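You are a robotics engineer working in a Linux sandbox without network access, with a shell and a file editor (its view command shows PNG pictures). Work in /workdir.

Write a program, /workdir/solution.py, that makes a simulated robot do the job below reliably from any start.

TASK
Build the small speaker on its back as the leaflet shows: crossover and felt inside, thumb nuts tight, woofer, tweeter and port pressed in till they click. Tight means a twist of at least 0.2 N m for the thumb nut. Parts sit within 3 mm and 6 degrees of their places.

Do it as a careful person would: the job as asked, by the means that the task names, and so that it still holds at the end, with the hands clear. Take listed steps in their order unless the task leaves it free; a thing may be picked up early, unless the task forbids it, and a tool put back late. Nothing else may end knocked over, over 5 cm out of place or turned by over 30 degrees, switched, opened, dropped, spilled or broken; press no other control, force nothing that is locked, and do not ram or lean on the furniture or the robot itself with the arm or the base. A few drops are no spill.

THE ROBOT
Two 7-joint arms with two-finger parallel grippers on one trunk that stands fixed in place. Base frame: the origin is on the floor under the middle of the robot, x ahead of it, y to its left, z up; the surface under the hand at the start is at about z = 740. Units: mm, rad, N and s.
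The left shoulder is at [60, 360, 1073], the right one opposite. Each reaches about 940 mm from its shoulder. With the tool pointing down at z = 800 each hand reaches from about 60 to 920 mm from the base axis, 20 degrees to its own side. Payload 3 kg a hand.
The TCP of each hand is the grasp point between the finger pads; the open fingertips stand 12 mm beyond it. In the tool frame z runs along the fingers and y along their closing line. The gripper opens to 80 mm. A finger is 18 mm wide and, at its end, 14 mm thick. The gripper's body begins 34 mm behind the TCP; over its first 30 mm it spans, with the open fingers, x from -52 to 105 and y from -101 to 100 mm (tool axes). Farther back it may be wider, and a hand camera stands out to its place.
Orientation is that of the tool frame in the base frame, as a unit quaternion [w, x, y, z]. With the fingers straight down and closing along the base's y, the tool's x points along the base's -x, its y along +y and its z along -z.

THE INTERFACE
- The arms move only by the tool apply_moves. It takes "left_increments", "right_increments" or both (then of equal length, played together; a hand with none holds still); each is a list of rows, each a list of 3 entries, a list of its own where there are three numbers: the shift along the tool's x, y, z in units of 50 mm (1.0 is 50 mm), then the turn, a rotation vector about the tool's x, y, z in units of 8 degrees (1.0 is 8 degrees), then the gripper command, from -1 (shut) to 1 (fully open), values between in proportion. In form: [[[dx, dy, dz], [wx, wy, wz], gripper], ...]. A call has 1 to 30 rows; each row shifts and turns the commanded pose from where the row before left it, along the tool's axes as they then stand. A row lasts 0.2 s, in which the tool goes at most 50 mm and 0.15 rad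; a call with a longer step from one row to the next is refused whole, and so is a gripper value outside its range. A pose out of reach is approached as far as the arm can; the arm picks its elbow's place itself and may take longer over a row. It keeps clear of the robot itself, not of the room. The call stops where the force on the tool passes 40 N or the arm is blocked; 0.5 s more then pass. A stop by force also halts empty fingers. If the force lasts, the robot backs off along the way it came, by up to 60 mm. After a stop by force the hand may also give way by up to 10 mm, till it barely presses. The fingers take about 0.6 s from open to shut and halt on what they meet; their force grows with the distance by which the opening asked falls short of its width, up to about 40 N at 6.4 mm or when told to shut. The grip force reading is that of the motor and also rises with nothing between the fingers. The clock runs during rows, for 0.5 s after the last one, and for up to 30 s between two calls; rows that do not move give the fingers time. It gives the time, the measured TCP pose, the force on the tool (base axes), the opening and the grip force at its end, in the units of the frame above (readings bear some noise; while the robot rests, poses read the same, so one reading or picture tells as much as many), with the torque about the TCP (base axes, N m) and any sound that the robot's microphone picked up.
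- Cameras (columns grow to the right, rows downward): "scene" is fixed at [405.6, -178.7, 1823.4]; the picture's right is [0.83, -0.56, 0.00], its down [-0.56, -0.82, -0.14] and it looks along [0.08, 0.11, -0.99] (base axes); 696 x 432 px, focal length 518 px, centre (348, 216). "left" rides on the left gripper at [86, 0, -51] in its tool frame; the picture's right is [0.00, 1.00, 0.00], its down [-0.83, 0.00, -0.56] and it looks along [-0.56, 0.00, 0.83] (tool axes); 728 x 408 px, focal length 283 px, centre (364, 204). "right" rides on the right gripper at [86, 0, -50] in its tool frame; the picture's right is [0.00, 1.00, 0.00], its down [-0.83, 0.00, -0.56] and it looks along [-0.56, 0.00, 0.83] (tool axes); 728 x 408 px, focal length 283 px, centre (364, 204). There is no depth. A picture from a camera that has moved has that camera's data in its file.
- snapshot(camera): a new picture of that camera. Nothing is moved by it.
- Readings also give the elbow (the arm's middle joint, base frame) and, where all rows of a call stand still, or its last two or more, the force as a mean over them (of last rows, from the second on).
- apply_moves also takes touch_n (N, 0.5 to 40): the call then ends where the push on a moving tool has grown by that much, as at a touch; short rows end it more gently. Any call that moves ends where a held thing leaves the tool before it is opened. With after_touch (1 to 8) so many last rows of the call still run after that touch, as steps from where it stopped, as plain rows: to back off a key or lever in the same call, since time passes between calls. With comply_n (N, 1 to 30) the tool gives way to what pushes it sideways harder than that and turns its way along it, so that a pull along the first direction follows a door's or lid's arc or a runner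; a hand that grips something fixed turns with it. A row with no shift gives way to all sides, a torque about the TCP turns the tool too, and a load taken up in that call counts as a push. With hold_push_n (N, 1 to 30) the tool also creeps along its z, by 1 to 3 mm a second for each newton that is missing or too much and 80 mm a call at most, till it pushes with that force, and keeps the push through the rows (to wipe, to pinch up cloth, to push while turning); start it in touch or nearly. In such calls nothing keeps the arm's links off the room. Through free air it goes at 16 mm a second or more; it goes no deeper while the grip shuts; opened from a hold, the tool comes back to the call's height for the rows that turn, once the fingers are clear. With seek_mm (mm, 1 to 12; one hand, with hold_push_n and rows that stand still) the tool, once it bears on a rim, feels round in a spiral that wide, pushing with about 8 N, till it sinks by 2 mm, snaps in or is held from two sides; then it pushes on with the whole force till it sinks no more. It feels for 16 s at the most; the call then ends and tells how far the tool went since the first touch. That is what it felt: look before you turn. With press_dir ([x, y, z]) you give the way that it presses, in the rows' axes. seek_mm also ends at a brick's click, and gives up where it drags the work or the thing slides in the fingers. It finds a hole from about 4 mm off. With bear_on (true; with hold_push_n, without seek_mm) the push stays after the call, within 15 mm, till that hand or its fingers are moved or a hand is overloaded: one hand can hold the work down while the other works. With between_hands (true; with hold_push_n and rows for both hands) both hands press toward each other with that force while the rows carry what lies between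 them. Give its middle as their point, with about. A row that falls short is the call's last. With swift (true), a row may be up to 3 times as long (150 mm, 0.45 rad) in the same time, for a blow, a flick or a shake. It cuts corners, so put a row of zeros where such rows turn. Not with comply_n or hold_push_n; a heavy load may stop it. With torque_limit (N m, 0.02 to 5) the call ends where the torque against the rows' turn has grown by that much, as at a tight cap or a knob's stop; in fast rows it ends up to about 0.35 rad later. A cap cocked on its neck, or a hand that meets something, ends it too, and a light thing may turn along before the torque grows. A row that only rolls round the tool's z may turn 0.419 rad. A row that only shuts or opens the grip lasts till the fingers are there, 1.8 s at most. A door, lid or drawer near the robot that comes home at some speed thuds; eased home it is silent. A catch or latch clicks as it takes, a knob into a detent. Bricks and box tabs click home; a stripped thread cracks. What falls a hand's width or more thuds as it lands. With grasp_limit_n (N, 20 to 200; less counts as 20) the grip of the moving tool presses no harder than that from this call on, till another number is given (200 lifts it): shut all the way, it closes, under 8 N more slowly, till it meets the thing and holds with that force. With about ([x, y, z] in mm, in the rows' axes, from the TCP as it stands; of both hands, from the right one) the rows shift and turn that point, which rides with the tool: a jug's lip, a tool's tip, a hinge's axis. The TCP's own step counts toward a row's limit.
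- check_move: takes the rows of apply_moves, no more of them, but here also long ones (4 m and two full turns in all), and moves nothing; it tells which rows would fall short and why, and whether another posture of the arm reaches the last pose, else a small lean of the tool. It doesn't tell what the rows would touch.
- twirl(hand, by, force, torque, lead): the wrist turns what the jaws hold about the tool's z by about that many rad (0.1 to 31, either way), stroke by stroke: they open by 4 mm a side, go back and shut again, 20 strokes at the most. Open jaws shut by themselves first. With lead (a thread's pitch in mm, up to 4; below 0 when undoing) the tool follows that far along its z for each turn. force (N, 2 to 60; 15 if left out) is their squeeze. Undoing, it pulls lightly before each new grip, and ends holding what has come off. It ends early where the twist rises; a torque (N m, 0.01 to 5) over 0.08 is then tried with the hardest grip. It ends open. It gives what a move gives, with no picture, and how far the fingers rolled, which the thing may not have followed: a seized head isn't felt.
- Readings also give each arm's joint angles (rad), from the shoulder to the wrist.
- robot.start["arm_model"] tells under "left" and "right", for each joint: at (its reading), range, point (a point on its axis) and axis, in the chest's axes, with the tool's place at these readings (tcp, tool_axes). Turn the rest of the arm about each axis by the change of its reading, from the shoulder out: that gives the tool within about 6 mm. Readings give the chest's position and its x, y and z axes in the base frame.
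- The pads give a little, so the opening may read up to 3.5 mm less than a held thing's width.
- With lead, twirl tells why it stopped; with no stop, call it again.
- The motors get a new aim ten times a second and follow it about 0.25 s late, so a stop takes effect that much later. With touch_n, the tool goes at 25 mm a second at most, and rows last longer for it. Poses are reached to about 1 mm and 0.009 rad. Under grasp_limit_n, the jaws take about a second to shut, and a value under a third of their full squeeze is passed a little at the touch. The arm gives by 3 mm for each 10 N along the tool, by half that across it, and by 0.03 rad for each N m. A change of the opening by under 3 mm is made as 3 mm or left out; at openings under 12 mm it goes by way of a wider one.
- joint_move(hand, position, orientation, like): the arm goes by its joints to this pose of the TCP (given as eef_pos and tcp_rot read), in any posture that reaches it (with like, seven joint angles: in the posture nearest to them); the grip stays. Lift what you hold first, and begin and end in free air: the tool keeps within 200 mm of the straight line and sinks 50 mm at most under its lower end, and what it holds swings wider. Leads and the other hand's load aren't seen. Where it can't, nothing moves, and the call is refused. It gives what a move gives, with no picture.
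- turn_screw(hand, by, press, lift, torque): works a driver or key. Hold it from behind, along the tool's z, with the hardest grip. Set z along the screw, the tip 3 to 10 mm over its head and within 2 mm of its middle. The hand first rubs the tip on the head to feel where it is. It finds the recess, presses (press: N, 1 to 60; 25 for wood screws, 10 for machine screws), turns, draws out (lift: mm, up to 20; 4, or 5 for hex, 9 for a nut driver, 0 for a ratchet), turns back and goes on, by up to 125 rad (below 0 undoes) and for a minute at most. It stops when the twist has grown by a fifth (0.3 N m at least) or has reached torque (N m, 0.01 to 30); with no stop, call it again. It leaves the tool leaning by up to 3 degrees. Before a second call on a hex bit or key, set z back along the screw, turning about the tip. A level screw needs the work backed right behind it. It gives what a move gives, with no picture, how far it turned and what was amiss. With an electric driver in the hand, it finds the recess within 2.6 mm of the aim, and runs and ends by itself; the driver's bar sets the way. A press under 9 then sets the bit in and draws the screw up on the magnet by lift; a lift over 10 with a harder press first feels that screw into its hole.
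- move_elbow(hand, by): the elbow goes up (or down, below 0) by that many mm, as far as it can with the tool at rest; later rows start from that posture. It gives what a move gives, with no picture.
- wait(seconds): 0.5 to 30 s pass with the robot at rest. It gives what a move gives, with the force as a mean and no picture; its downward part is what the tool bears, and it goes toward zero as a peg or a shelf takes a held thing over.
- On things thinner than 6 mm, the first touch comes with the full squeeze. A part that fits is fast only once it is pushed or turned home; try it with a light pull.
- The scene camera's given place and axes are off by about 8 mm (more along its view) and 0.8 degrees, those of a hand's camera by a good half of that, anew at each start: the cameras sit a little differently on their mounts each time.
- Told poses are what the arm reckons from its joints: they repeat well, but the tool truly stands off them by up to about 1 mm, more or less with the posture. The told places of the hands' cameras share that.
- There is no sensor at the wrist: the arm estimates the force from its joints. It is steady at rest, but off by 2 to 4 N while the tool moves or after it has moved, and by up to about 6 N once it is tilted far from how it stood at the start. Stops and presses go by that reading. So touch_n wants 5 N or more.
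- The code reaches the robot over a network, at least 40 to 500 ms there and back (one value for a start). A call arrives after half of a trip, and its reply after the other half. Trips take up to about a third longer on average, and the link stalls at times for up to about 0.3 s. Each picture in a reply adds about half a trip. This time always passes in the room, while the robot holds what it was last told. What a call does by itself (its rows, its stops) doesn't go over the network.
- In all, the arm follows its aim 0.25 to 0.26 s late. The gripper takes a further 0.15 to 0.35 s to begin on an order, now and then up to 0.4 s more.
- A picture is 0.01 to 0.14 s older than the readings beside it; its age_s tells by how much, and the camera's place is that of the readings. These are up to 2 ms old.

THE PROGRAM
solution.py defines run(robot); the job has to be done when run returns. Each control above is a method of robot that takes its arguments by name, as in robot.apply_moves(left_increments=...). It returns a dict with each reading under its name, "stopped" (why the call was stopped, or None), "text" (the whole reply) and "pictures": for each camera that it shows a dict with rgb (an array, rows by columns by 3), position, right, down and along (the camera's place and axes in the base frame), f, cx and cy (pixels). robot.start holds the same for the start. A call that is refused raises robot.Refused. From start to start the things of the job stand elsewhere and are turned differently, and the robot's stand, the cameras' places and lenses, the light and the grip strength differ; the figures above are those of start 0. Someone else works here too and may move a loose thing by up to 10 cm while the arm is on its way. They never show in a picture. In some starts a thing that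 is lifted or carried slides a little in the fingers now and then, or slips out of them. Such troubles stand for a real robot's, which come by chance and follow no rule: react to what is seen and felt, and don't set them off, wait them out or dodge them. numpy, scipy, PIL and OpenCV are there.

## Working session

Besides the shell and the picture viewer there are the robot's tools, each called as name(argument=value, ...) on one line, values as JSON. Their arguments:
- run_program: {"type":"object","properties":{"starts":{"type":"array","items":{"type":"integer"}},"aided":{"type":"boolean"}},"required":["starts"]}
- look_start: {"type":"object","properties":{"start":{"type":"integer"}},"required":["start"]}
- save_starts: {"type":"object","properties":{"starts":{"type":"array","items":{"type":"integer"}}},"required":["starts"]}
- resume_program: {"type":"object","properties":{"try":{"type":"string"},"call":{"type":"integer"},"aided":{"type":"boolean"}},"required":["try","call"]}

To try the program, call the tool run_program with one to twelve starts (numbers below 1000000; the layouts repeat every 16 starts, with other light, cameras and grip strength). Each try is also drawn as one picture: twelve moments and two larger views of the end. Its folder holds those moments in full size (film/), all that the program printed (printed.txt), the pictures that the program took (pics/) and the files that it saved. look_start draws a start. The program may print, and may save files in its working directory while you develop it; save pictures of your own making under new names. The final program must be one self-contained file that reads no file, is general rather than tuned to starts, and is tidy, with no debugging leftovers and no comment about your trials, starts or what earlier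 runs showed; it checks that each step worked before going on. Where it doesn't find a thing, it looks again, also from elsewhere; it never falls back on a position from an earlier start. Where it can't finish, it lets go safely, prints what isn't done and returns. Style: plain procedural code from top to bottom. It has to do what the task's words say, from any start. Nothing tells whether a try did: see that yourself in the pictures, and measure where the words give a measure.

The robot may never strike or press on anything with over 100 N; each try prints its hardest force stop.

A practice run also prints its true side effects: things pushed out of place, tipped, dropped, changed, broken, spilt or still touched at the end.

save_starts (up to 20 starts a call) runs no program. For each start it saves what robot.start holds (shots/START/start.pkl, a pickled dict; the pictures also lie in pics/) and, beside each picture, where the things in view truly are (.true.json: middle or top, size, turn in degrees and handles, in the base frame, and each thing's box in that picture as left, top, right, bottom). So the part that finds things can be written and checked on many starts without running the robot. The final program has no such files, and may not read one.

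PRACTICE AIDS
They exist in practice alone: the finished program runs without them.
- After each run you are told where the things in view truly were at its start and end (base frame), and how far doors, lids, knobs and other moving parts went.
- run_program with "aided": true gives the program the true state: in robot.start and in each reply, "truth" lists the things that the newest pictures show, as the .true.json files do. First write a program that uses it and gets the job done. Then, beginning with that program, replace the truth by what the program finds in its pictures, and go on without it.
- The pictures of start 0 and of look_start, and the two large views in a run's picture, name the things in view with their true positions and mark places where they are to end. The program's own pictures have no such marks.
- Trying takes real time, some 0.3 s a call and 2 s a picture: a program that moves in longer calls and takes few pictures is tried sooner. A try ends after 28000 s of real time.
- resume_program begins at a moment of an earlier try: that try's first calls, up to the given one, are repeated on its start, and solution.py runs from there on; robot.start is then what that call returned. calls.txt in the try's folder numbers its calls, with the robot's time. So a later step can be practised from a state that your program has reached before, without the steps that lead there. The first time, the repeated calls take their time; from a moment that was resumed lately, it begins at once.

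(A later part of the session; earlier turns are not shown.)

```bash
cd /workdir; awk '$1>=195' runs/024_start46/log.txt | grep -v "pic \|hover\|offset\|stock" | awk '/stroke/{n++; if(n%6!=0) next} /tighten/{ if ($3<2205) next} {print}' | cut -c1-170
```

```text
 202.2 find nut [ 447.2 -418.9  740.     0. ] from guess [-0.8 -2.9  0.   0. ] score 0.91 match 0.70 err [-0.8  0.1  0.   0. ] tilt 0
 206.5 picked nut right [ 447.2 -418.9  754.5  -10.     0.     0. ] err [0.6 0.4 0.5 0.1 0.  0. ] width 22.6 [-0.4, 0.0, -2.8]
 206.5 in hand nut [ 447.4 -418.8  740.     0. ] match 0.74 err [-0.6  0.2  0.   0. ] tilt 0
 213.8 in hand nut [ 664.8 -230.4  975.3  110. ] match 0.79 err [-1.2 -0.4  0.3 -0. ] tilt 0
 213.8 find baffle [ 660.1 -211.4  818.   -89.6] from guess [-1.8 -0.2  0.  -0. ] score 0.78 match 0.66 err [-1.9 -0.4  0.   0.4] tilt 0
 219.6 in hand nut [ 742.9 -258.3  852.   110. ] match 0.64 err [-1.1 -0.3  0.  -0. ] tilt 0
 219.6 find baffle [ 659.9 -211.5  818.   -89.9] from guess [-0.3 -0.1  0.  -0.3] score 0.55 match 0.62 err [-2.1 -0.5  0.   0.1] tilt 0
 222.9 set in 848.2604588675131 5.73954113248692 [-0.2, 0.1, -1.7] 
 228.3   seek [ 744.9 -259.4  847.8  100.    -0.1    0.1] -0.46045886751312537 stopped in row 3 (right hand): it sank and bears again, or is held from two sides; the comm
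 230.9 STEP thumb nut 1 tight
 233.3 find baffle [ 660.4 -212.8  818.   -90.5] from guess [ 0.5 -1.3  0.  -0.7] score 0.63 match 0.64 err [-1.6 -0.8  0.   0.5] tilt 0
 233.3 find nut [ 743.9 -259.9  833.     0. ] from guess [1.  0.8 0.  0. ] score 0.91 match 0.80 err [-1.1 -0.9  0.   0. ] tilt 0
 238.0 screw [ 743.9 -259.9  842.5  100.     0.     0. ] 100 -80 nut [0.3 0.8] foot 833.0 | baffle [662.0, -212.0] yaw -91.0 | rel -58.0
 279.1 stroke 1080 None [0.06, -0.11, 0.06] [-0.9, 0.0, -3.4] 22.6 nut [-0.1  0.2] foot 830.0 | baffle [662.0, -212.0] yaw -91.0 | rel -57.0
 323.3 stroke 2115 None [0.05, -0.07, -0.08] [0.9, -2.1, -2.7] 22.6 nut [-0.1  0.6] foot 827.0 | baffle [662.0, -212.0] yaw -91.0 | rel -12.0
 350.2   tighten 2205.0 T 0.22 swivel 3.1 match 0.61 w 23.0 [-1.7 -0.5] nut [-1.4 -0.2] foot 827.0 | baffle [663.0, -207.0] yaw -95.0 | rel -92.0
 353.4 STEP thumb nut 2 on its stud
 363.3 find nut [ 437.4 -202.5  740.     0. ] from guess [-0.6 -0.5  0.   0. ] score 0.78 match 0.77 err [-0.6 -0.5  0.   0. ] tilt 0
 367.8 picked nut right [ 437.4 -202.5  754.5   25.     0.     0. ] err [ 0.4 -0.3 -0.1  0.1 -0.   0.1] width 22.6 [-1.2, 0.1, -1.0]
 367.8 in hand nut [ 437.7 -202.6  740.     0. ] match 0.73 err [-0.3 -0.6  0.   0. ] tilt 0
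 374.3 in hand nut [ 665.  -226.3  976.    75. ] match 0.70 err [-1.  -0.3 -0.   0. ] tilt 1
 374.3 find baffle [ 661.3 -207.2  818.   -94.2] from guess [-0.7  0.2  0.   0. ] score 0.73 match 0.66 err [-1.7 -0.2  0.   0.8] tilt 0
 379.5 in hand nut [ 581.6 -154.3  852.5   75. ] match 0.66 err [-0.4 -0.3  0.5  0. ] tilt 0
 379.5 find baffle [ 662.6 -206.6  818.   -94.1] from guess [1.4 0.6 0.  0.1] score 0.37 match 0.57 err [-0.4  0.4  0.   0.9] tilt 0
 383.8 set in 847.624259585829 -0.32425958582905423 [0.8, 1.1, -2.1] 
 386.3 STEP thumb nut 2 tight
 388.4 find baffle [ 662.  -207.2  818.   -94. ] from guess [-0.6 -0.6  0.   0.1] score 0.31 match 0.64 err [-1.  -0.2  0.  -0. ] tilt 0
 388.4 find nut [ 582.8 -153.6  833.    -0. ] from guess [ 0.2  0.9  0.  -0. ] score 0.86 match 0.77 err [-1.2 -0.6  0.  -0. ] tilt 0
 393.1 screw [ 582.8 -153.6  842.5  100.     0.     0. ] 100 -80 nut [1.2 0.9] foot 833.0 | baffle [663.0, -207.0] yaw -94.0 | rel -97.0
 426.5 stroke 900 None [0.09, 0.03, 0.07] [-2.4, 1.3, -2.9] 22.6 nut [ 0.4 -0.5] foot 830.0 | baffle [662.0, -207.0] yaw -94.0 | rel 81.0
 468.7 stroke 1980 None [0.1, -0.1, -0.09] [-5.3, 1.8, -1.2] 22.6 nut [ 0.8 -0.5] foot 827.0 | baffle [662.0, -207.0] yaw -94.0 | rel 81.0
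 505.6 STEP thumb nut 3 on its stud
 514.4 find nut [480.  -64.6 740.    0. ] from guess [-0.  -2.6  0.   0. ] score 0.86 match 0.75 err [-1.  -0.6  0.   0. ] tilt 0
 519.3 picked nut right [480.  -64.6 754.5  25.    0.    0. ] err [ 0.1 -0.1 -0.4  0.1  0.2 -0.2] width 24.2 [0.2, 1.0, -4.4]
 519.3 in hand nut [480.3 -64.5 740.    0. ] match 0.68 err [-0.7 -0.5  0.   0. ] tilt 0
 526.1 in hand nut [ 663.4 -228.8  976.5   75. ] match 0.77 err [-0.6  0.2  0.5  0. ] tilt 0
 526.1 find baffle [ 659.5 -210.1  818.   -96.4] from guess [-1.3 -0.5  0.   0.5] score 0.68 match 0.63 err [-1.5 -0.1  0.   0.6] tilt 0
 532.2 in hand nut [ 746.4 -172.9  853.1   75. ] match 0.66 err [-0.6  0.1  0.1  0. ] tilt 0
 532.2 find baffle [ 659.9 -210.6  818.   -96.6] from guess [ 0.4 -0.5  0.  -0.2] score 0.43 match 0.55 err [-1.1 -0.6  0.   0.4] tilt 0
 535.9 set in 847.4128825643292 -0.3128825643291293 [0.1, 1.8, -1.0] 
 538.4 STEP thumb nut 3 tight
 540.7 find baffle [ 658.9 -210.9  818.   -96.5] from guess [-0.9 -0.3  0.   0. ] score 0.68 match 0.64 err [-1.1 -0.9  0.   0.5] tilt 0
 540.7 find nut [ 747.3 -173.1  833.     0. ] from guess [0.5 0.6 0.  0. ] score 0.90 match 0.78 err [-0.7 -0.1  0.   0. ] tilt 0
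 545.6 screw [ 747.3 -173.1  842.5  100.     0.     0. ] 100 -80 nut [1.8 0.5] foot 833.0 | baffle [660.0, -210.0] yaw -97.0 | rel -69.0
 570.7 stroke 720 None [-0.01, -0.07, 0.04] [-2.8, -1.0, -2.2] 24.2 nut [-0.2  0.8] foot 831.0 | baffle [658.0, -211.0] yaw -97.0 | rel -68.0
 613.0 stroke 1800 None [-0.12, -0.18, -0.01] [-1.2, 2.0, -1.5] 24.2 nut [ 0.5 -0.6] foot 828.0 | baffle [658.0, -210.0] yaw -97.0 | rel -66.0
 656.2   tighten 2205.0 T 0.29 swivel 0.0 match 0.49 w 22.6 [-1.  0.] nut [-0.7  0. ] foot 827.0 | baffle [658.0, -210.0] yaw -97.0 | rel -94.0
 657.5   tighten 2210.0 T 0.41 swivel 0.4 match 0.50 w 22.6 [-0.7 -0.5] nut [-0.7  0.1] foot 827.0 | baffle [658.0, -210.0] yaw -97.0 | rel -99.0
 658.8   tighten 2215.0 T 0.41 swivel 0.6 match 0.45 w 22.6 [-0.7 -0.5] nut [-0.7  0.3] foot 827.0 | baffle [658.0, -210.0] yaw -97.0 | rel -103.0
 660.0   tighten 2220.0 T 0.39 swivel 1.8 match 0.47 w 22.6 [-0.6 -0.4] nut [-0.5 -0.2] foot 827.0 | baffle [657.0, -209.0] yaw -99.0 | rel -105.0
 662.9 STEP thumb nut 4 on its stud
 673.8 find nut [ 503.  -284.8  740.    -0. ] from guess [-1.  -2.8  0.  -0. ] score 0.84 match 0.67 err [-0.   0.2  0.  -0. ] tilt 0
 678.2 picked nut right [ 503.  -284.8  754.5  -10.     0.     0. ] err [-1.7 -0.1  0.5 -0.1 -0.1  0.1] width 23.8 [0.3, 1.5, -2.2]
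 678.2 in hand nut [ 502.6 -285.3  740.     0. ] match 0.71 err [-0.4 -0.3  0.   0. ] tilt 0
 685.4 in hand nut [ 658.1 -228.3  975.6  110. ] match 0.73 err [-0.9 -0.3 -0.4  0. ] tilt 0
 685.4 find baffle [ 655.3 -209.2  818.   -98.3] from guess [-1.1  0.3  0.  -0. ] score 0.62 match 0.61 err [-1.7 -0.2  0.   0.7] tilt 0
 690.7 in hand nut [ 564.9 -244.6  852.7  110. ] match 0.66 err [-1.1 -0.6 -0.3  0. ] tilt 0
 690.7 find baffle [ 655.5 -209.2  818.   -98.7] from guess [ 0.2  0.   0.  -0.4] score 0.47 match 0.57 err [-1.5 -0.2  0.   0.3] tilt 0
 694.0 set in 848.1653139899288 5.7346860100711865 [-0.1, 0.1, -3.5] 
 697.9   seek [ 567.3 -245.1  847.7  100.2    0.    -0. ] -0.4653139899287453 stopped in row 3 (right hand): it sank and bears again, or is held from two sides; the comma
 700.4 STEP thumb nut 4 tight
 702.4 find baffle [ 654.8 -209.3  818.   -98.4] from guess [-0.7 -0.1  0.   0.4] score 0.56 match 0.64 err [-1.2 -0.3  0.  -0.4] tilt 0
 702.4 find nut [ 566.2 -243.   833.    -0. ] from guess [ 0.4  0.7  0.  -0. ] score 0.92 match 0.78 err [-0.8 -0.   0.  -0. ] tilt 0
 707.4 screw [ 566.2 -243.   842.5  100.     0.     0. ] 100 -80 nut [0.7 0.3] foot 833.0 | baffle [656.0, -209.0] yaw -98.0 | rel -36.0
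 727.9 stroke 540 None [-0.09, -0.08, 0.03] [-2.5, 2.1, -3.0] 22.6 nut [ 0.5 -0.2] foot 831.0 | baffle [655.0, -210.0] yaw -99.0 | rel 131.0
 772.4 stroke 1620 None [-0.02, -0.14, 0.06] [-1.6, -0.4, -3.3] 22.6 nut [ 0.4 -0.7] foot 828.0 | baffle [655.0, -210.0] yaw -98.0 | rel 130.0
 820.5   tighten 2205.0 T 0.32 swivel 0.1 match 0.76 w 24.2 [ 0.5 -0.4] nut [0.6 0.8] foot 827.0 | baffle [655.0, -210.0] yaw -99.0 | rel -74.0
 821.7   tighten 2210.0 T 0.22 swivel 0.0 match 0.69 w 24.2 [ 0.3 -0.5] nut [0.  0.7] foot 827.0 | baffle [655.0, -210.0] yaw -99.0 | rel -74.0
 822.9   tighten 2215.0 T 0.03 swivel 0.0 match 0.67 w 23.8 [ 0.6 -0.4] nut [0.  0.7] foot 827.0 | baffle [655.0, -210.0] yaw -99.0 | rel -74.0
 824.1   tighten 2220.0 T 0.03 swivel 0.0 match 0.65 w 23.4 [ 0.7 -0.5] nut [0.1 0.7] foot 827.0 | baffle [655.0, -210.0] yaw -99.0 | rel -74.0
 825.4   tighten 2225.0 T 0.03 swivel 0.0 match 0.61 w 23.0 [ 0.5 -0.7] nut [0.1 0.7] foot 827.0 | baffle [655.0, -210.0] yaw -99.0 | rel -74.0
 826.5   tighten 2230.0 T 0.31 swivel 0.0 match 0.59 w 22.6 [ 0.5 -0.6] nut [0.  0.7] foot 827.0 | baffle [655.0, -210.0] yaw -99.0 | rel -74.0
 827.7   tighten 2235.0 T 0.50 swivel 0.9 match 0.65 w 22.6 [ 0.5 -0.5] nut [0.3 0.4] foot 827.0 | baffle [656.0, -210.0] yaw -100.0 | rel -74.0
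 829.0   tighten 2240.0 T 0.38 swivel 2.1 match 0.67 w 23.0 [ 0.1 -0.2] nut [0.1 0.6] foot 827.0 | baffle [656.0, -212.0] yaw -101.0 | rel -75.0
 832.3 STEP port
 840.8 find port [426.9 -44.5 740.   -0. ] from guess [ 0.9 -0.5  0.  -0. ] score 0.84 match 0.67 err [-1.1 -0.5  0.  -0. ] tilt 0
 845.4 picked port right [426.9 -44.5 782.   40.    0.    0. ] err [-0.1 -0.  -0.2 -0.2  0.3  0.1] width 29.2 [-0.1, 0.9, -1.5]
 845.4 in hand port [426.8 -43.8 740.   -0. ] match 0.38 err [-0.2  0.2  0.  -0. ] tilt 1
 845.4 TROUBLE port the port sits badly in the fingers 
 855.6 put down port [430. -40. 782.  40.   0.   0.] z 782.3 [-0.4, -0.1, -1.6]
 884.7 STEP port
 899.9 find port [430.1 -38.7 740.    0. ] from guess [ 2.1 -0.7  0.   0. ] score 0.86 match 0.63 err [-0.9  0.3  0.   0. ] tilt 0
 905.5 picked port right [430.1 -38.7 782.   40.    0.    0. ] err [ 0.1  0.1  0.3  0.1  0.2 -0.2] width 29.2 [0.4, 0.7, -1.6]
 905.5 in hand port [429.8 -38.1 740.    0. ] match 0.44 err [-0.2 -0.1  0.   0. ] tilt 0
 911.1 in hand port [ 632.3 -204.1  947.9  -50.8] match 0.71 err [-0.7 -0.1 -0.1 -0. ] tilt 0
 911.1 find baffle [ 655.3 -211.3  818.  -100.7] from guess [ 3.3 -3.3  0.   0.1] score 0.59 match 0.75 err [-0.7  0.7  0.   0.3] tilt 0
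 915.1 in hand port [ 666.5 -213.4  853.7  -50.7] match 0.71 err [-0.5 -0.4 -0.3  0. ] tilt 0
 915.1 find baffle [ 655.2 -211.8  818.  -100.7] from guess [-0.1 -0.5  0.  -0. ] score 0.47 match 0.83 err [-0.8  0.2  0.   0.3] tilt 0
 920.2 set in 841.6170419751367 0.9829580248633647 [-0.9, 0.1, -1.9] 
 922.4    EXTRA right ['heard: snap']
 922.4 press 20 [ 667.5 -214.4  841.2  -10.7    0.2    0.1] [-8.1, -2.2, 21.3] ['heard: snap'] 
 926.8 find baffle [ 655.1 -211.6  818.  -100.7] from guess [-0.1  0.3  0.   0. ] score 0.51 match 0.62 err [-0.9  0.4  0.   0.3] tilt 0
 926.8 find port [ 667.2 -213.9  799.  -100.7] from guess [ 0.2 -0.1  0.  -0. ] score 0.91 match 0.74 err [-0.8  0.1  0.  -0. ] tilt 0
 926.8 CONFIRM port [ 0.2 -0.1  0.  -0. ] 
 926.8 STEP woofer
 936.0 find woofer [627.8  40.1 740.   -0. ] from guess [ 3.8 -1.9  0.  -0. ] score 0.94 match 0.85 err [-0.2  0.1  0.  -0. ] tilt 0
 940.9 picked woofer right [627.8  40.1 784.   35.    0.    0. ] err [ -0.    0.2 -10.6   0.   -0.2  -0.2] width 57.3 [0.4, 1.3, -3.4]
 940.9 in hand woofer [627.9  40.9 740.   -0. ] match 0.77 err [-0.1 -0.1  0.  -0. ] tilt 0
 947.2 in hand woofer [ 636.3 -206.8  945.5  -45.7] match 0.76 err [ 0.3  0.2 -0.5 -0. ] tilt 0
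 947.2 find baffle [ 655.3 -211.3  818.  -100.7] from guess [0.2 0.2 0.  0. ] score 0.55 match 0.74 err [-0.7  0.7  0.   0.3] tilt 0
 952.1 in hand woofer [ 611.2 -202.6  842.1  -45.7] match 0.76 err [ 0.2 -0.6  0.1  0. ] tilt 0
 952.1 find baffle [ 655.8 -211.7  818.  -100.9] from guess [ 0.5 -0.3  0.  -0.2] score 0.29 match 0.67 err [-0.2  0.3  0.   0.1] tilt 0
 952.1 TROUBLE woofer the cabinet is not where it was 
 962.9 put down woofer [625. -10. 784.  35.   0.   0.] z 774.7 [-2.1, 1.4, -1.7]
 987.6 STEP woofer
1002.1 find woofer [624.6  -9.4 740.    0. ] from guess [ 2.6 -1.4  0.   0. ] score 0.93 match 0.82 err [-0.4 -0.4  0.   0. ] tilt 0
1007.0 picked woofer right [624.6  -9.4 784.   30.    0.    0. ] err [ -0.    0.1 -11.   -0.1  -0.1   0.2] width 56.9 [0.0, 1.5, -2.0]
1007.0 in hand woofer [624.5  -8.8 740.    0. ] match 0.74 err [-0.5  0.2  0.   0. ] tilt 0
1012.4 in hand woofer [ 632.6 -204.9  946.   -40.7] match 0.70 err [-0.4  0.1  0.   0. ] tilt 0
1012.4 find baffle [ 655.5 -211.1  818.  -100.7] from guess [ 3.5 -3.1  0.   0. ] score 0.55 match 0.68 err [-0.5  0.9  0.   0.3] tilt 0
1016.8 in hand woofer [ 611.5 -202.5  841.6  -40.7] match 0.75 err [-0.5 -0.5 -0.4 -0. ] tilt 0
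1016.8 find baffle [ 655.8 -211.5  818.  -100.9] from guess [ 0.3 -0.4  0.  -0.2] score 0.30 match 0.67 err [-0.2  0.5  0.   0.1] tilt 0
1016.8 TROUBLE woofer the cabinet is not where it was 
1027.8 put down woofer [625. -10. 784.  30.   0.   0.] z 774.1 [-0.7, 1.3, -3.8]
1053.0 STEP woofer
1067.0 find woofer [624.   -9.6 740.   -0. ] from guess [ 2.  -1.6  0.  -0. ] score 0.93 match 0.81 err [-1.  -0.6  0.  -0. ] tilt 0
1071.9 picked woofer right [624.   -9.6 784.   30.    0.    0. ] err [ -0.5  -0.1 -10.9   0.   -0.1  -0. ] width 56.9 [0.8, 0.4, -2.6]
1071.9 in hand woofer [624.2  -8.9 740.   -0. ] match 0.75 err [ 0.2  0.1  0.  -0. ] tilt 0
1077.4 in hand woofer [ 633.2 -205.3  945.2  -40.7] match 0.77 err [-0.8 -0.3  0.2 -0. ] tilt 0
1077.4 find baffle [ 655.3 -211.3  818.  -100.7] from guess [ 3.3 -3.3  0.  -0. ] score 0.55 match 0.70 err [-0.7  0.7  0.   0.3] tilt 0
1081.8 in hand woofer [ 611.3 -202.5  841.2  -40.7] match 0.76 err [-0.7 -0.5  0.2  0. ] tilt 0
1081.8 find baffle [ 655.6 -211.7  818.  -100.9] from guess [ 0.3 -0.5  0.  -0.2] score 0.33 match 0.70 err [-0.4  0.3  0.   0.1] tilt 0
1086.0 set in 830.3829475870984 8.917052412901512 [-1.0, 1.2, -3.1] 
1103.0   seek [ 611.6 -198.6  839.3   -8.    -0.2   -0.2] 8.917052412901512 None 
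1103.0 TROUBLE woofer the part did not go into its place 
1115.2 put down woofer [625. -10. 784.  30.   0.   0.] z 779.0 [-1.5, -0.2, -2.9]
```

```bash
cd /workdir && awk '$1>=920 && $1<=941' runs/024_start46/trace.txt | sed -e 's/elb.*\] \(None\|stopped\)/ \1/' | cut -c1-220; echo; grep -v "stock" runs/024_start44/log.txt | awk '$1>150' | cut -c1-200 | head -30; awk '$1>=190' runs/024_start44/trace.txt | cut -c1-330 | head -24
```

```text
 920.2 right 12 {'touch_n': 6} [ 667.6 -214.2  842.6  -10.6    0.2   -0.1] F [-0.9, 0.1, -1.9] T [0.03, -0.07, 0.04] w 29.2 39.3  stopped in row 12 (right hand): the force on the tool changed by as much as was asked; the
 922.4 right 8 {'hold_push_n': 20} [ 667.5 -214.4  841.2  -10.7    0.2    0.1] F [-8.1, -2.2, 21.3] T [-0.1, -0.02, 0.07] w 29.2 39.0  None ['heard: snap']
 924.5 right 1 {} [ 667.5 -214.5  841.1  -10.6    0.2    0.1] F [-1.0, 0.0, -1.8] T [0.03, -0.14, 0.02] w 50.3 0.0  None []
 925.8 right 3 {} [ 667.4 -214.2  890.3  -10.6    0.2    0.1] F [0.0, 0.7, -2.1] T [-0.08, -0.02, -0.13] w 50.3 0.1  None []
 926.8 right 2 {} [ 667.2 -214.2  939.8  -10.7    0.2    0.1] F [-1.2, 1.9, -2.0] T [-0.18, -0.1, -0.06] w 50.3 0.2  None []
 931.7 right 8 {} [624.9  42.5 890.5  35.2  -0.4  -0.4] F [-1.6, 0.0, -1.9] T [0.0, -0.16, 0.04] w 78.4 0.1  None []
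 936.0 right 18 {'touch_n': 9} [624.2  42.3 803.7  35.2  -0.4  -0.1] F [-0.1, 0.5, -1.2] T [0.01, 0.06, 0.07] w 78.4 0.1  None []
 937.3 right 1 {} [627.7  40.5 803.5  35.2  -0.4  -0.1] F [-0.2, 0.3, -1.1] T [-0.12, 0.1, 0.02] w 78.4 0.0  None []
 939.2 right 6 {'touch_n': 9} [627.7  40.5 773.3  35.2  -0.4  -0.1] F [-0.1, 1.2, -3.0] T [-0.11, -0.27, 0.13] w 78.4 0.0  None []
 940.9 right 1 {} [627.8  40.3 773.4  35.   -0.2  -0.2] F [0.4, 1.3, -3.4] T [-0.13, -0.16, 0.09] w 57.3 38.6  None []

 156.5    pic 16 right [ 617.3 -125.9  950.     1.3    0.     0. ]
 156.5 find cabinet [ 661.6 -125.6  740.   -89.7] from guess [-0.3 -0.1  0.  -0.1] score 0.61 match 0.75 err [ 0.6 -0.6  0.   0.3] tilt 0
 156.5 find felt [ 617.5 -126.4  752.   -89.2] from guess [-0.  -0.5  0.   0.5] score 1.06 match 0.77 err [ 0.5  0.6  0.  -0.2] tilt 0
 156.5 CONFIRM felt [-0.  -0.5  0.   0.5] 
 156.5 STEP baffle
 164.9 hover right [ 707.2 -302.4  768.    78.     0.     0. ] err [-1.5 -0.7 -0.4  0.1 -0.  -0.2] elbow [290.1, -411.0, 1299.0]
 168.0    pic 17 right [ 707.2 -302.4  843.    78.     0.     0. ]
 168.0 find baffle [ 698.8 -303.9  762.   256.6] from guess [ 2.8 -3.9  0.  -1.4] score 0.94 match 0.60 err [-0.2 -0.9  0.  -0.4] tilt 0
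 175.7 picked baffle right [ 709.9 -306.5  768.    76.6    0.     0. ] err [-0.5 -1.1 -1.  -0.2 -0.  -0.2] width 60.6 [0.7, -0.2, 0.7]
 175.7    pic 18 right [ 709.9 -306.5  768.    76.6    0.     0. ]
 175.7 in hand baffle [ 698.6 -303.6  762.   256.6] match 0.51 err [-0.4  0.4  0.  -0.4] tilt 0
 181.3 hover right [661.5 -95.6 990.   90.2   0.    0. ] err [ 0.2 -1.7 -1.4 -0.2  0.  -0.2] elbow [272.9, -343.9, 1320.0]
 181.3    pic 19 right [661.5 -95.6 990.   90.2   0.    0. ]
 181.3 in hand baffle [650.5 -94.9 983.8 270.5] match 0.54 err [ 0.5  0.1 -0.2  0.5] tilt 0
 181.3   offset [  1.8  11.2  -5.6 180.1] [-0.1 -0.2  0.   0.2]
 181.3 find cabinet [ 661.2 -124.7  740.   -89.6] from guess [-0.4  0.9  0.   0.1] score 0.57 match 0.85 err [0.2 0.3 0.  0.4] tilt 0
 185.4 hover right [ 672.4 -126.5  823.6   90.3    0.     0. ] err [-0.6 -0.8 -0.5 -0.1  0.1 -0.1] elbow [302.9, -357.8, 1291.1]
 187.9    pic 20 right [ 672.4 -126.5  857.6   90.3    0.     0. ]
 187.9 in hand baffle [ 661.5 -126.4  852.   270.6] match 0.51 err [-0.5 -0.4 -0.   0.6] tilt 0
 187.9   offset [  1.8  11.2  -5.6 180.1] [-0.1 -0.3  0.   0.2]
 187.9 find cabinet [ 660.8 -125.5  740.   -89.3] from guess [-0.4 -0.8  0.   0.3] score 0.30 match 0.51 err [-0.2 -0.5  0.   0.7] tilt 0
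 187.9 TROUBLE baffle the cabinet is not where it was 
 193.2 hover right [ 709.9 -306.5  768.    76.6    0.     0. ] err [-1.4 -1.3 -0.9 -0.5  0.3  0.1] elbow [289.8, -411.0, 1298.9]
 199.3 put down baffle [ 709.9 -306.5  768.    76.6    0.     0. ] z 767.3 [1.0, 0.1, -0.4]
 210.3    pic 21 left [ 400.  130. 1040.    0.    0.    0.]
 213.6    pic 22 left [ 720.  130. 1040.    0.    0.    0.]
 219.5    pic 23 right [ 410. -320. 1040.    0.    0.    0.]
 222.1    pic 24 right [ 400.  -60. 1040.    0.    0.    0.]
 224.8    pic 25 right [ 720.  -60. 1040.    0.    0.    0.]
 227.2    pic 26 right [ 720. -320. 1040.    0.    0.    0.]
 190.2 right 3 {} [ 672.3 -127.6  899.4   90.2    0.    -0.2] F [0.3, 0.2, -0.9] T [0.07, -0.01, 0.08] w 60.6 33.5 elb [303.0, -356.8, 1290.9] [-0.185, 0.621, 0.621, 1.777, -0.454, 0.89, -0.932] None []
 193.2 right 6 {} [ 708.5 -307.8  899.1   76.     0.3    0.1] F [0.9, 0.3, -0.1] T [0.08, -0.03, 0.3] w 60.6 32.8 elb [289.8, -411.0, 1298.9] [-0.394, 0.578, 0.529, 1.806, -0.375, 0.853, -1.016] None []
 199.3 right 27 {'touch_n': 6} [ 709.2 -308.1  767.3   76.     0.2   -0. ] F [1.0, 0.1, -0.4] T [-0.05, 0.08, 0.38] w 60.6 32.9 elb [339.8, -417.0, 1231.1] [-0.321, 0.829, 0.426, 1.756, -0.517, 0.667, -0.934] None []
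 200.4 right 1 {} [ 709.3 -308.1  767.4   76.2    0.1   -0.1] F [1.1, 0.2, -0.4] T [0.0, 0.0, 0.44] w 77.5 0.1 elb [339.8, -417.0, 1231.1] [-0.321, 0.829, 0.426, 1.756, -0.517, 0.667, -0.934] None []
 202.5 right 7 {} [ 708.5 -308.   898.9   76.2    0.1   -0.1] F [1.4, 0.0, -1.7] T [-0.07, -0.02, 0.27] w 77.5 0.1 elb [291.1, -411.9, 1298.2] [-0.4, 0.581, 0.536, 1.805, -0.382, 0.859, -1.012] None []
 206.0 right 13 {} [ 438.6 -320.3 1038.5   -0.5    0.1   -0. ] F [-0.1, -0.7, -0.3] T [0.28, -0.03, 0.16] w 77.5 0.1 elb [-17.0, -269.1, 1376.9] [-0.487, -0.565, 0.572, 2.63, 0.346, 1.026, -0.166] None []
 207.4 left 1 {} [ 429.3  379.9 1040.2   -0.1    0.3    0.2] F [0.2, 2.7, 0.9] T [-0.19, -0.16, 0.23] w 80.1 0.0 elb [-26.1, 384.0, 1387.0] [0.12, -0.527, -0.169, 2.67, -0.105, 0.99, 0.03] None []
 210.3 left 7 {} [ 398.5  131.1 1039.3   -0.1    0.3    0.2] F [0.5, 2.0, -2.4] T [-0.22, 0.22, 0.06] w 80.1 0.1 elb [10.9, 362.0, 1396.0] [0.389, -0.393, 0.201, 2.56, 0.087, 0.965, 0.525] None []
 213.6 left 8 {} [ 718.3  129.  1040.6   -0.1    0.3    0.2] F [-0.8, 2.9, -0.9] T [-0.14, -0.09, -0.02] w 80.1 0.1 elb [272.0, 294.9, 1313.0] [0.26, 0.492, 0.099, 1.461, -0.056, 1.189, 0.368] None []
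 217.7 left 11 {} [ 430.2  379.5 1050.4   -0.1    0.3    0.2] F [-1.3, 4.4, -2.0] T [-0.4, -0.08, 0.02] w 80.1 0.0 elb [-29.0, 370.1, 1387.1] [0.037, -0.532, -0.084, 2.651, -0.054, 1.018, -0.009] None []
 218.6 right 1 {} [ 438.7 -320.2 1038.4   -0.3    0.     0. ] F [1.1, -0.5, -0.2] T [0.03, -0.08, 0.24] w 77.5 0.1 elb [-16.1, -269.0, 1377.1] [-0.487, -0.562, 0.571, 2.628, 0.344, 1.028, -0.168] None []
 219.5 right 1 {} [ 408.4 -319.4 1038.8   -0.2    0.1    0.1] F [0.0, -0.4, 0.7] T [0.23, -0.23, 0.22] w 77.5 0.1 elb [-51.0, -262.1, 1364.0] [-0.436, -0.674, 0.534, 2.709, 0.374, 1.063, -0.185] None []
 222.1 right 7 {} [ 400.2  -60.1 1038.8   -0.3   -0.1   -0.1] F [0.7, -0.6, 0.0] T [0.03, -0.05, 0.26] w 77.5 0.1 elb [-16.0, -255.0, 1373.2] [-0.372, -0.482, 1.031, 2.403, 0.475, 1.054, 0.36] None []
 224.8 right 8 {} [ 720.9  -61.6 1038.8   -0.3   -0.2    0. ] F [-1.3, 1.3, 0.0] T [-0.14, -0.09, 0.16] w 77.5 0.2 elb [328.2, -336.0, 1258.1] [-0.148, 0.791, 0.888, 1.253, -0.595, 1.367, 0.707] None []
 227.2 right 7 {} [ 719.1 -320.4 1040.1   -0.1    0.     0.2] F [1.2, 1.8, -0.6] T [-0.24, 0.06, 0.13] w 77.5 0.0 elb [260.9, -447.1, 1314.9] [-0.721, 0.564, 0.965, 1.63, -0.485, 1.208, 0.351] None []
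 237.1 right 11 {} [ 709.  -305.6  919.7   67.4    0.    -0.3] F [1.0, 0.3, -1.2] T [-0.12, -0.1, 0.19] w 77.5 0.1 elb [292.1, -489.0, 1263.1] [-0.777, 0.798, 1.035, 1.758, -0.787, 1.061, -0.634] stopped in row 11 (right hand): the arm was blocked (forearm on something outside); the commanded pose is now the measured one ['the r
 240.0 right 12 {} [ 509.6 -314.8 1028.    17.5   -0.1   -0.4] F [0.2, 1.2, 0.8] T [-0.24, -0.27, 0.15] w 77.5 0.0 elb [88.0, -485.1, 1373.9] [-1.944, 0.469, 2.096, 2.424, -0.483, 1.025, 0.166] stopped in row 12 (right hand): the arm was blocked (forearm on something outside); the commanded pose is now the measured one ['the rig
 241.9 right 4 {} [ 506.1 -313.8 1027.4   17.1   -0.1   -0.6] F [1.3, 0.4, -1.1] T [0.08, 0.03, 0.29] w 77.5 0.0 elb [83.2, -473.1, 1379.1] [-2.007, 0.438, 2.157, 2.436, -0.443, 1.009, 0.147] stopped in row 3 (right hand): the arm was blocked (forearm on something outside); the commanded pose is now the measured one ['the right 
```

```bash
cd /workdir && grep -v "stock\|pic " runs/024_start39/log.txt | cut -c1-200 | head -30; awk '$1>=140' runs/024_start39/trace.txt | cut -c1-290 | head -12; echo; grep -v "stock\|pic " runs/024_start35/log.txt | cut -c1-220 | head -50
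```

```text
  23.1 STEP cabinet within reach
  23.1 cabinet goal [0. 0. 0. 0.] []
  23.1 STEP crossover
  44.1 hover right [439. -50. 770.  78.   0.   0.] err [ 0.4 -0.3 -0.2 -0.   0.2 -0. ] elbow [164.9, -303.0, 1377.0]
  48.7 find crossover [437.2 -50.4 740.   79.4] from guess [-1.8 -0.4  0.   1.4] score 0.67 match 0.74 err [ 0.2 -0.4  0.  -0.6] tilt 0
  53.7 picked crossover right [437.2 -50.4 770.   79.4   0.    0. ] err [ 0.2 -0.2 -0.3  0.1  0.2 -0. ] width 23.5 [0.2, 0.3, 0.3]
  53.7 in hand crossover [436.6 -50.9 740.   79.6] match 0.54 err [-0.4 -0.9  0.  -0.4] tilt 0
  58.9 hover right [671.4 -83.7 990.   99.8   0.    0. ] err [-0.3  0.2  0.6 -0.2 -0.1  0.1] elbow [274.0, -320.0, 1316.1]
  58.9 in hand crossover [671.1 -83.6 960.6  99.7] match 0.58 err [ 0.1 -0.6 -0.4 -0.3] tilt 0
  58.9   offset [ -0.3   0.1 -30.2   0.2] [ 0.1 -0.1  0.  -0.3]
  58.9 find cabinet [668.1 -62.5 740.  -81.7] from guess [ 0.1  1.5  0.  -1.7] score 0.69 match 0.89 err [ 1.1 -0.7  0.   0.3] tilt 0
  62.3 hover right [713.7 -55.6 786.2  98.1   0.    0. ] err [ 0.1 -0.2  1.1  0.1  0.2 -0.1] elbow [327.8, -296.0, 1249.0]
  63.8 in hand crossover [712.3 -56.  852.9  98.7] match 0.39 err [-0.7 -1.  -0.1 -0.3] tilt 0
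  63.8   offset [ -0.3   0.1 -30.2   0.2] [0.1 0.4 0.  0.4]
  63.8 TROUBLE crossover the crossover slid in the fingers 
  69.0 hover right [430.  -55.  770.   49.4   0.    0. ] err [ 0.  -0.8  0.   0.1  0.2  0.2] elbow [153.1, -302.0, 1380.2]
  74.8 put down crossover [430.  -55.  770.   49.4   0.    0. ] z 769.6 [0.9, 0.6, -0.9]
 101.7 STEP crossover
 114.7 hover right [430. -56. 770.  48.   0.   0.] err [-0.3  0.   0.3  0.1 -0.  -0.3] elbow [162.0, -313.1, 1379.1]
 119.3 find crossover [429.  -55.2 740.   49.6] from guess [-1.   0.8  0.   1.6] score 0.70 match 0.71 err [ 0.  -0.2  0.  -0.4] tilt 0
 124.0 picked crossover right [429.  -55.2 770.   49.6   0.    0. ] err [ 0.8 -0.1  0.   0.2 -0.1 -0.2] width 23.5 [1.4, 0.1, -0.6]
 124.0 in hand crossover [429.2 -54.6 740.   50.2] match 0.47 err [0.2 0.4 0.  0.2] tilt 0
 129.5 hover right [671.3 -83.7 990.   99.4   0.    0. ] err [ 0.1 -0.6  0.8 -0.1 -0.2  0.1] elbow [290.0, -350.2, 1305.0]
 129.5 in hand crossover [670.7 -85.5 960.7  97. ] match 0.75 err [-0.3 -2.5  1.7  1. ] tilt 0
 129.5   offset [  0.5   0.2 -30.2   0.6] [-1.8  0.1 -0.  -3. ]
 129.5 TROUBLE crossover the crossover slid in the fingers 
 133.7 hover right [430.  -55.  770.   49.6   0.    0. ] err [ 0.4 -0.5  0.   0.1  0.2 -0.2] elbow [165.0, -315.0, 1379.2]
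 139.7 put down crossover [430.  -55.  770.   49.6   0.    0. ] z 771.1 [-0.6, 0.0, 2.0]
 164.6    EXTRA right ['the right forearm leant on something, up to 49 N', 'stops so far: 1', 'stopped in row 7 (right hand): the arm was blocked (forearm on something outside); the commanded pose is 
 164.6 TROUBLE crossover a move of the right hand ended early: stopped in row 7 (right hand): the arm was blocked (forearm on something outside); the commanded pose is now the measured one 
 140.7 right 1 {} [430.5 -55.4 770.1  49.7   0.   -0.1] F [1.0, 0.9, 0.3] T [0.04, 0.09, -0.04] w 45.4 0.0 elb [274.0, -299.9, 1311.8] [0.099, 0.513, 0.483, 2.389, -0.689, 0.368, 0.318] None []
 142.7 right 7 {} [430.7 -54.7 900.4  49.7   0.    0. ] F [1.0, 0.6, -1.8] T [-0.07, 0.17, 0.04] w 45.4 0.1 elb [165.9, -316.0, 1379.0] [-0.178, 0.134, 0.85, 2.461, -0.182, 0.599, -0.047] None []
 145.3 right 10 {} [ 439.8 -320.3 1040.1   -0.2    0.     0. ] F [1.8, 0.7, -1.0] T [0.06, 0.2, 0.03] w 45.4 0.2 elb [-16.0, -280.1, 1380.1] [-0.435, -0.545, 0.52, 2.625, 0.305, 1.023, -0.138] None []
 146.1 left 1 {} [ 431.1  379.4 1040.1    0.1    0.     0. ] F [0.1, 0.5, 0.7] T [0.08, 0.05, 0.04] w 80.1 0.1 elb [-22.0, 345.1, 1389.0] [-0.117, -0.511, 0.063, 2.663, 0.037, 0.99, -0.08] None []
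 148.9 left 7 {} [ 399.9  130.7 1040.2    0.     0.1    0. ] F [0.2, 1.4, 0.3] T [0.07, 0.05, -0.13] w 80.1 0.1 elb [-8.1, 328.9, 1391.1] [0.103, -0.429, 0.473, 2.552, 0.229, 0.988, 0.412] None []
 151.4 left 8 {} [ 719.4  130.6 1040.     0.     0.     0. ] F [-1.1, 1.2, -0.2] T [-0.04, -0.03, 0.01] w 80.1 0.0 elb [282.9, 320.0, 1307.9] [0.044, 0.524, 0.377, 1.449, -0.199, 1.208, 0.445] None []
 154.6 left 11 {} [ 429.8  380.8 1050.1    0.1    0.2   -0.1] F [-0.1, 0.5, 0.5] T [0.02, -0.08, -0.04] w 80.1 0.0 elb [-26.0, 324.2, 1386.0] [-0.239, -0.538, 0.176, 2.649, 0.106, 1.023, -0.143] None []
 156.0 right 1 {} [ 440.1 -319.5 1040.7    0.     0.    -0.3] F [1.1, 0.6, 0.0] T [-0.02, 0.06, 0.1] w 80.1 0.1 elb [-15.9, -279.9, 1379.9] [-0.435, -0.545, 0.522, 2.623, 0.302, 1.023, -0.136] None []
 156.8 right 1 {} [ 410.6 -319.6 1040.2   -0.1   -0.    -0.2] F [1.6, 0.6, -0.3] T [-0.02, 0.15, 0.08] w 80.1 0.1 elb [-49.0, -273.1, 1368.0] [-0.389, -0.653, 0.49, 2.704, 0.33, 1.054, -0.154] None []
 159.0 right 7 {} [ 399.5  -60.  1040.4   -0.1   -0.1   -0.5] F [0.1, 0.1, -0.6] T [-0.07, -0.12, -0.02] w 80.1 0.0 elb [-10.8, -263.1, 1377.0] [-0.326, -0.454, 0.993, 2.402, 0.429, 1.047, 0.393] None []
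 161.4 right 8 {} [ 720.   -60.4 1040.2   -0.1   -0.1    0.1] F [0.2, 0.9, 0.5] T [0.02, -0.04, 0.11] w 80.1 0.1 elb [324.8, -332.1, 1262.0] [-0.133, 0.77, 0.853, 1.26, -0.565, 1.353, 0.696] None []
 164.6 right 7 {} [ 720.5 -305.5 1040.6    0.5    0.1    0.3] F [0.5, 0.9, -0.2] T [-0.08, 0.06, 0.1] w 80.1 0.1 elb [262.0, -427.1, 1321.0] [-0.616, 0.518, 0.852, 1.625, -0.41, 1.185, 0.319] stopped in row 7 (right hand): the arm was blocked (forearm on something outside); the commanded p

  21.8 STEP cabinet within reach
  21.8 cabinet goal [-100.    0.    0.    0.] ['felt', 'port']
  21.8 relocate felt [565. -20. 740.  90.] (np.float64(10.806285657548502), 'right', array([565. , -20. , 759. ,   0.1,   0.2,  -0.1]), np.float64(18.0))
  38.6 hover right [565.  -20.  759.    0.1   0.2  -0.1] err [ 0.8 -0.6 -0.2 -0.1 -0.1 -0.2] elbow [248.0, -283.0, 1328.9]
  43.8 find felt [567.6 -18.2 740.   92.2] from guess [2.6 1.8 0.  2.2] score 0.51 match 0.90 err [-0.4 -0.2  0.   0.2] tilt 0
  48.4 picked felt right [567.6 -18.2 759.    2.3   0.2  -0. ] err [ 1.  -0.8  0.9 -0.3 -0.2  0. ] width 55.6 [-0.5, 0.1, -0.4]
  53.6 hover right [490.  -25.  759.   32.3   0.2   0.1] err [ 1.3 -0.8  1.4 -0.2  0.1 -0.2] elbow [206.0, -294.1, 1358.2]
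  60.4 put down felt [490.  -25.  759.   32.3   0.2   0.1] z 760.0 [-0.8, -0.5, -1.8]
  63.7 relocate port [ 554. -120.  740.    0.] (np.float64(11.183435159108093), 'left', array([ 554. , -120. ,  776. ,  -44.2,    0.1,    0. ]), np.float64(55.0))
  72.8 hover left [ 554.  -120.   776.   -44.2    0.1    0. ] err [ 1.4 -0.5 -0.1  0.2 -0.2  0.2] elbow [268.0, 214.0, 1278.2]
  77.2 find port [ 556.9 -120.9  740.     0. ] from guess [ 2.9 -0.9  0.   0. ] score 0.88 match 0.80 err [0.9 0.1 0.  0. ] tilt 0
  81.1 picked port left [ 556.9 -120.9  776.   -44.2    0.1    0. ] err [ 1.3 -0.5 -0.3  0.3 -0.1 -0. ] width 29.8 [2.6, 1.1, 4.7]
  85.7 hover left [ 460.  -145.   776.   -44.2    0.1    0. ] err [ 0.8 -0.7 -1.2  0.3 -0.   0.1] elbow [231.1, 211.9, 1308.1]
  91.6 put down port [ 460.  -145.   776.   -44.2    0.1    0. ] z 775.6 [0.9, 0.3, 3.6]
 103.6 hover right [ 697.2 -119.7  960.    75.     0.     0. ] err [ 0.5 -1.4 -1.2  0.1 -0.3  0. ] elbow [288.1, -318.2, 1303.8]
 103.6 find cabinet [ 787.2 -144.1  740.    73.7] from guess [-0.8 -0.1  0.  -1.3] score 1.05 match 0.74 err [-0.6 -0.5  0.  -0.3] tilt 0
 118.5 find cabinet [ 686.4 -143.6  740.    73.7] from guess [-1.6  0.4  0.   0. ] score 1.10 match 0.75 err [-0.3 -0.9  0.  -0.3] tilt 0
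 118.5 STEP crossover
 118.5 relocate crossover [865.   4. 740.  72.] (np.float64(3.8011294849144512), 'left', array([ 860.2,    5.3,  766.8, -194.7,   45. ,  -11.8]), np.float64(27.650001525878906))
 132.0 hover left [ 860.2    5.3  766.8 -194.7   45.   -11.8] err [-0.2 -0.2 -0.5 -0.2  0.  -0.1] elbow [339.9, 246.1, 1197.0]
 140.1 find crossover [866.9   5.1 740.   72.6] from guess [1.9 1.1 0.  0.6] score 0.67 match 0.85 err [-0.1  0.1  0.   0.6] tilt 0
 144.7 picked crossover left [ 862.1    6.4  766.8 -194.1   45.1  -11.3] err [-0.3 -0.9  0.2 -0.2  0.1 -0.2] width 23.5 [5.1, -0.4, 3.3]
 151.7 hover left [ 545.  -295.1  766.8 -179.1   46.5    0.7] err [0. 0. 0. 0. 0. 0.] elbow [214.0, 133.0, 1251.0]
 155.0 put down crossover [ 545.  -295.1  766.8 -179.1   46.5    0.7] z 934.4 [4.2, -2.2, 2.8]
 155.0 TROUBLE crossover the crossover met something on its way down 
 158.3 hover left [ 545.  -295.1  766.8 -179.1   46.5    0.7] err [0. 0. 0. 0. 0. 0.] elbow [194.0, 114.9, 1242.1]
 161.2 put down crossover [ 545.  -295.1  766.8 -179.1   46.5    0.7] z 937.9 [5.2, 0.2, 3.3]
 161.2 TROUBLE crossover the crossover met something on its way down 
 164.3 hover left [ 545.  -295.1  766.8 -179.1   46.5    0.7] err [0. 0. 0. 0. 0. 0.] elbow [192.0, 113.9, 1242.1]
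 167.0 put down crossover [ 545.  -295.1  766.8 -179.1   46.5    0.7] z 940.3 [3.2, -1.5, 3.5]
 167.0 TROUBLE crossover the crossover met something on its way down 
 170.3 hover left [ 545.  -295.1  766.8 -179.1   46.5    0.7] err [0. 0. 0. 0. 0. 0.] elbow [194.1, 114.1, 1242.0]
 173.0 put down crossover [ 545.  -295.1  766.8 -179.1   46.5    0.7] z 940.6 [3.0, -0.9, 2.7]
```

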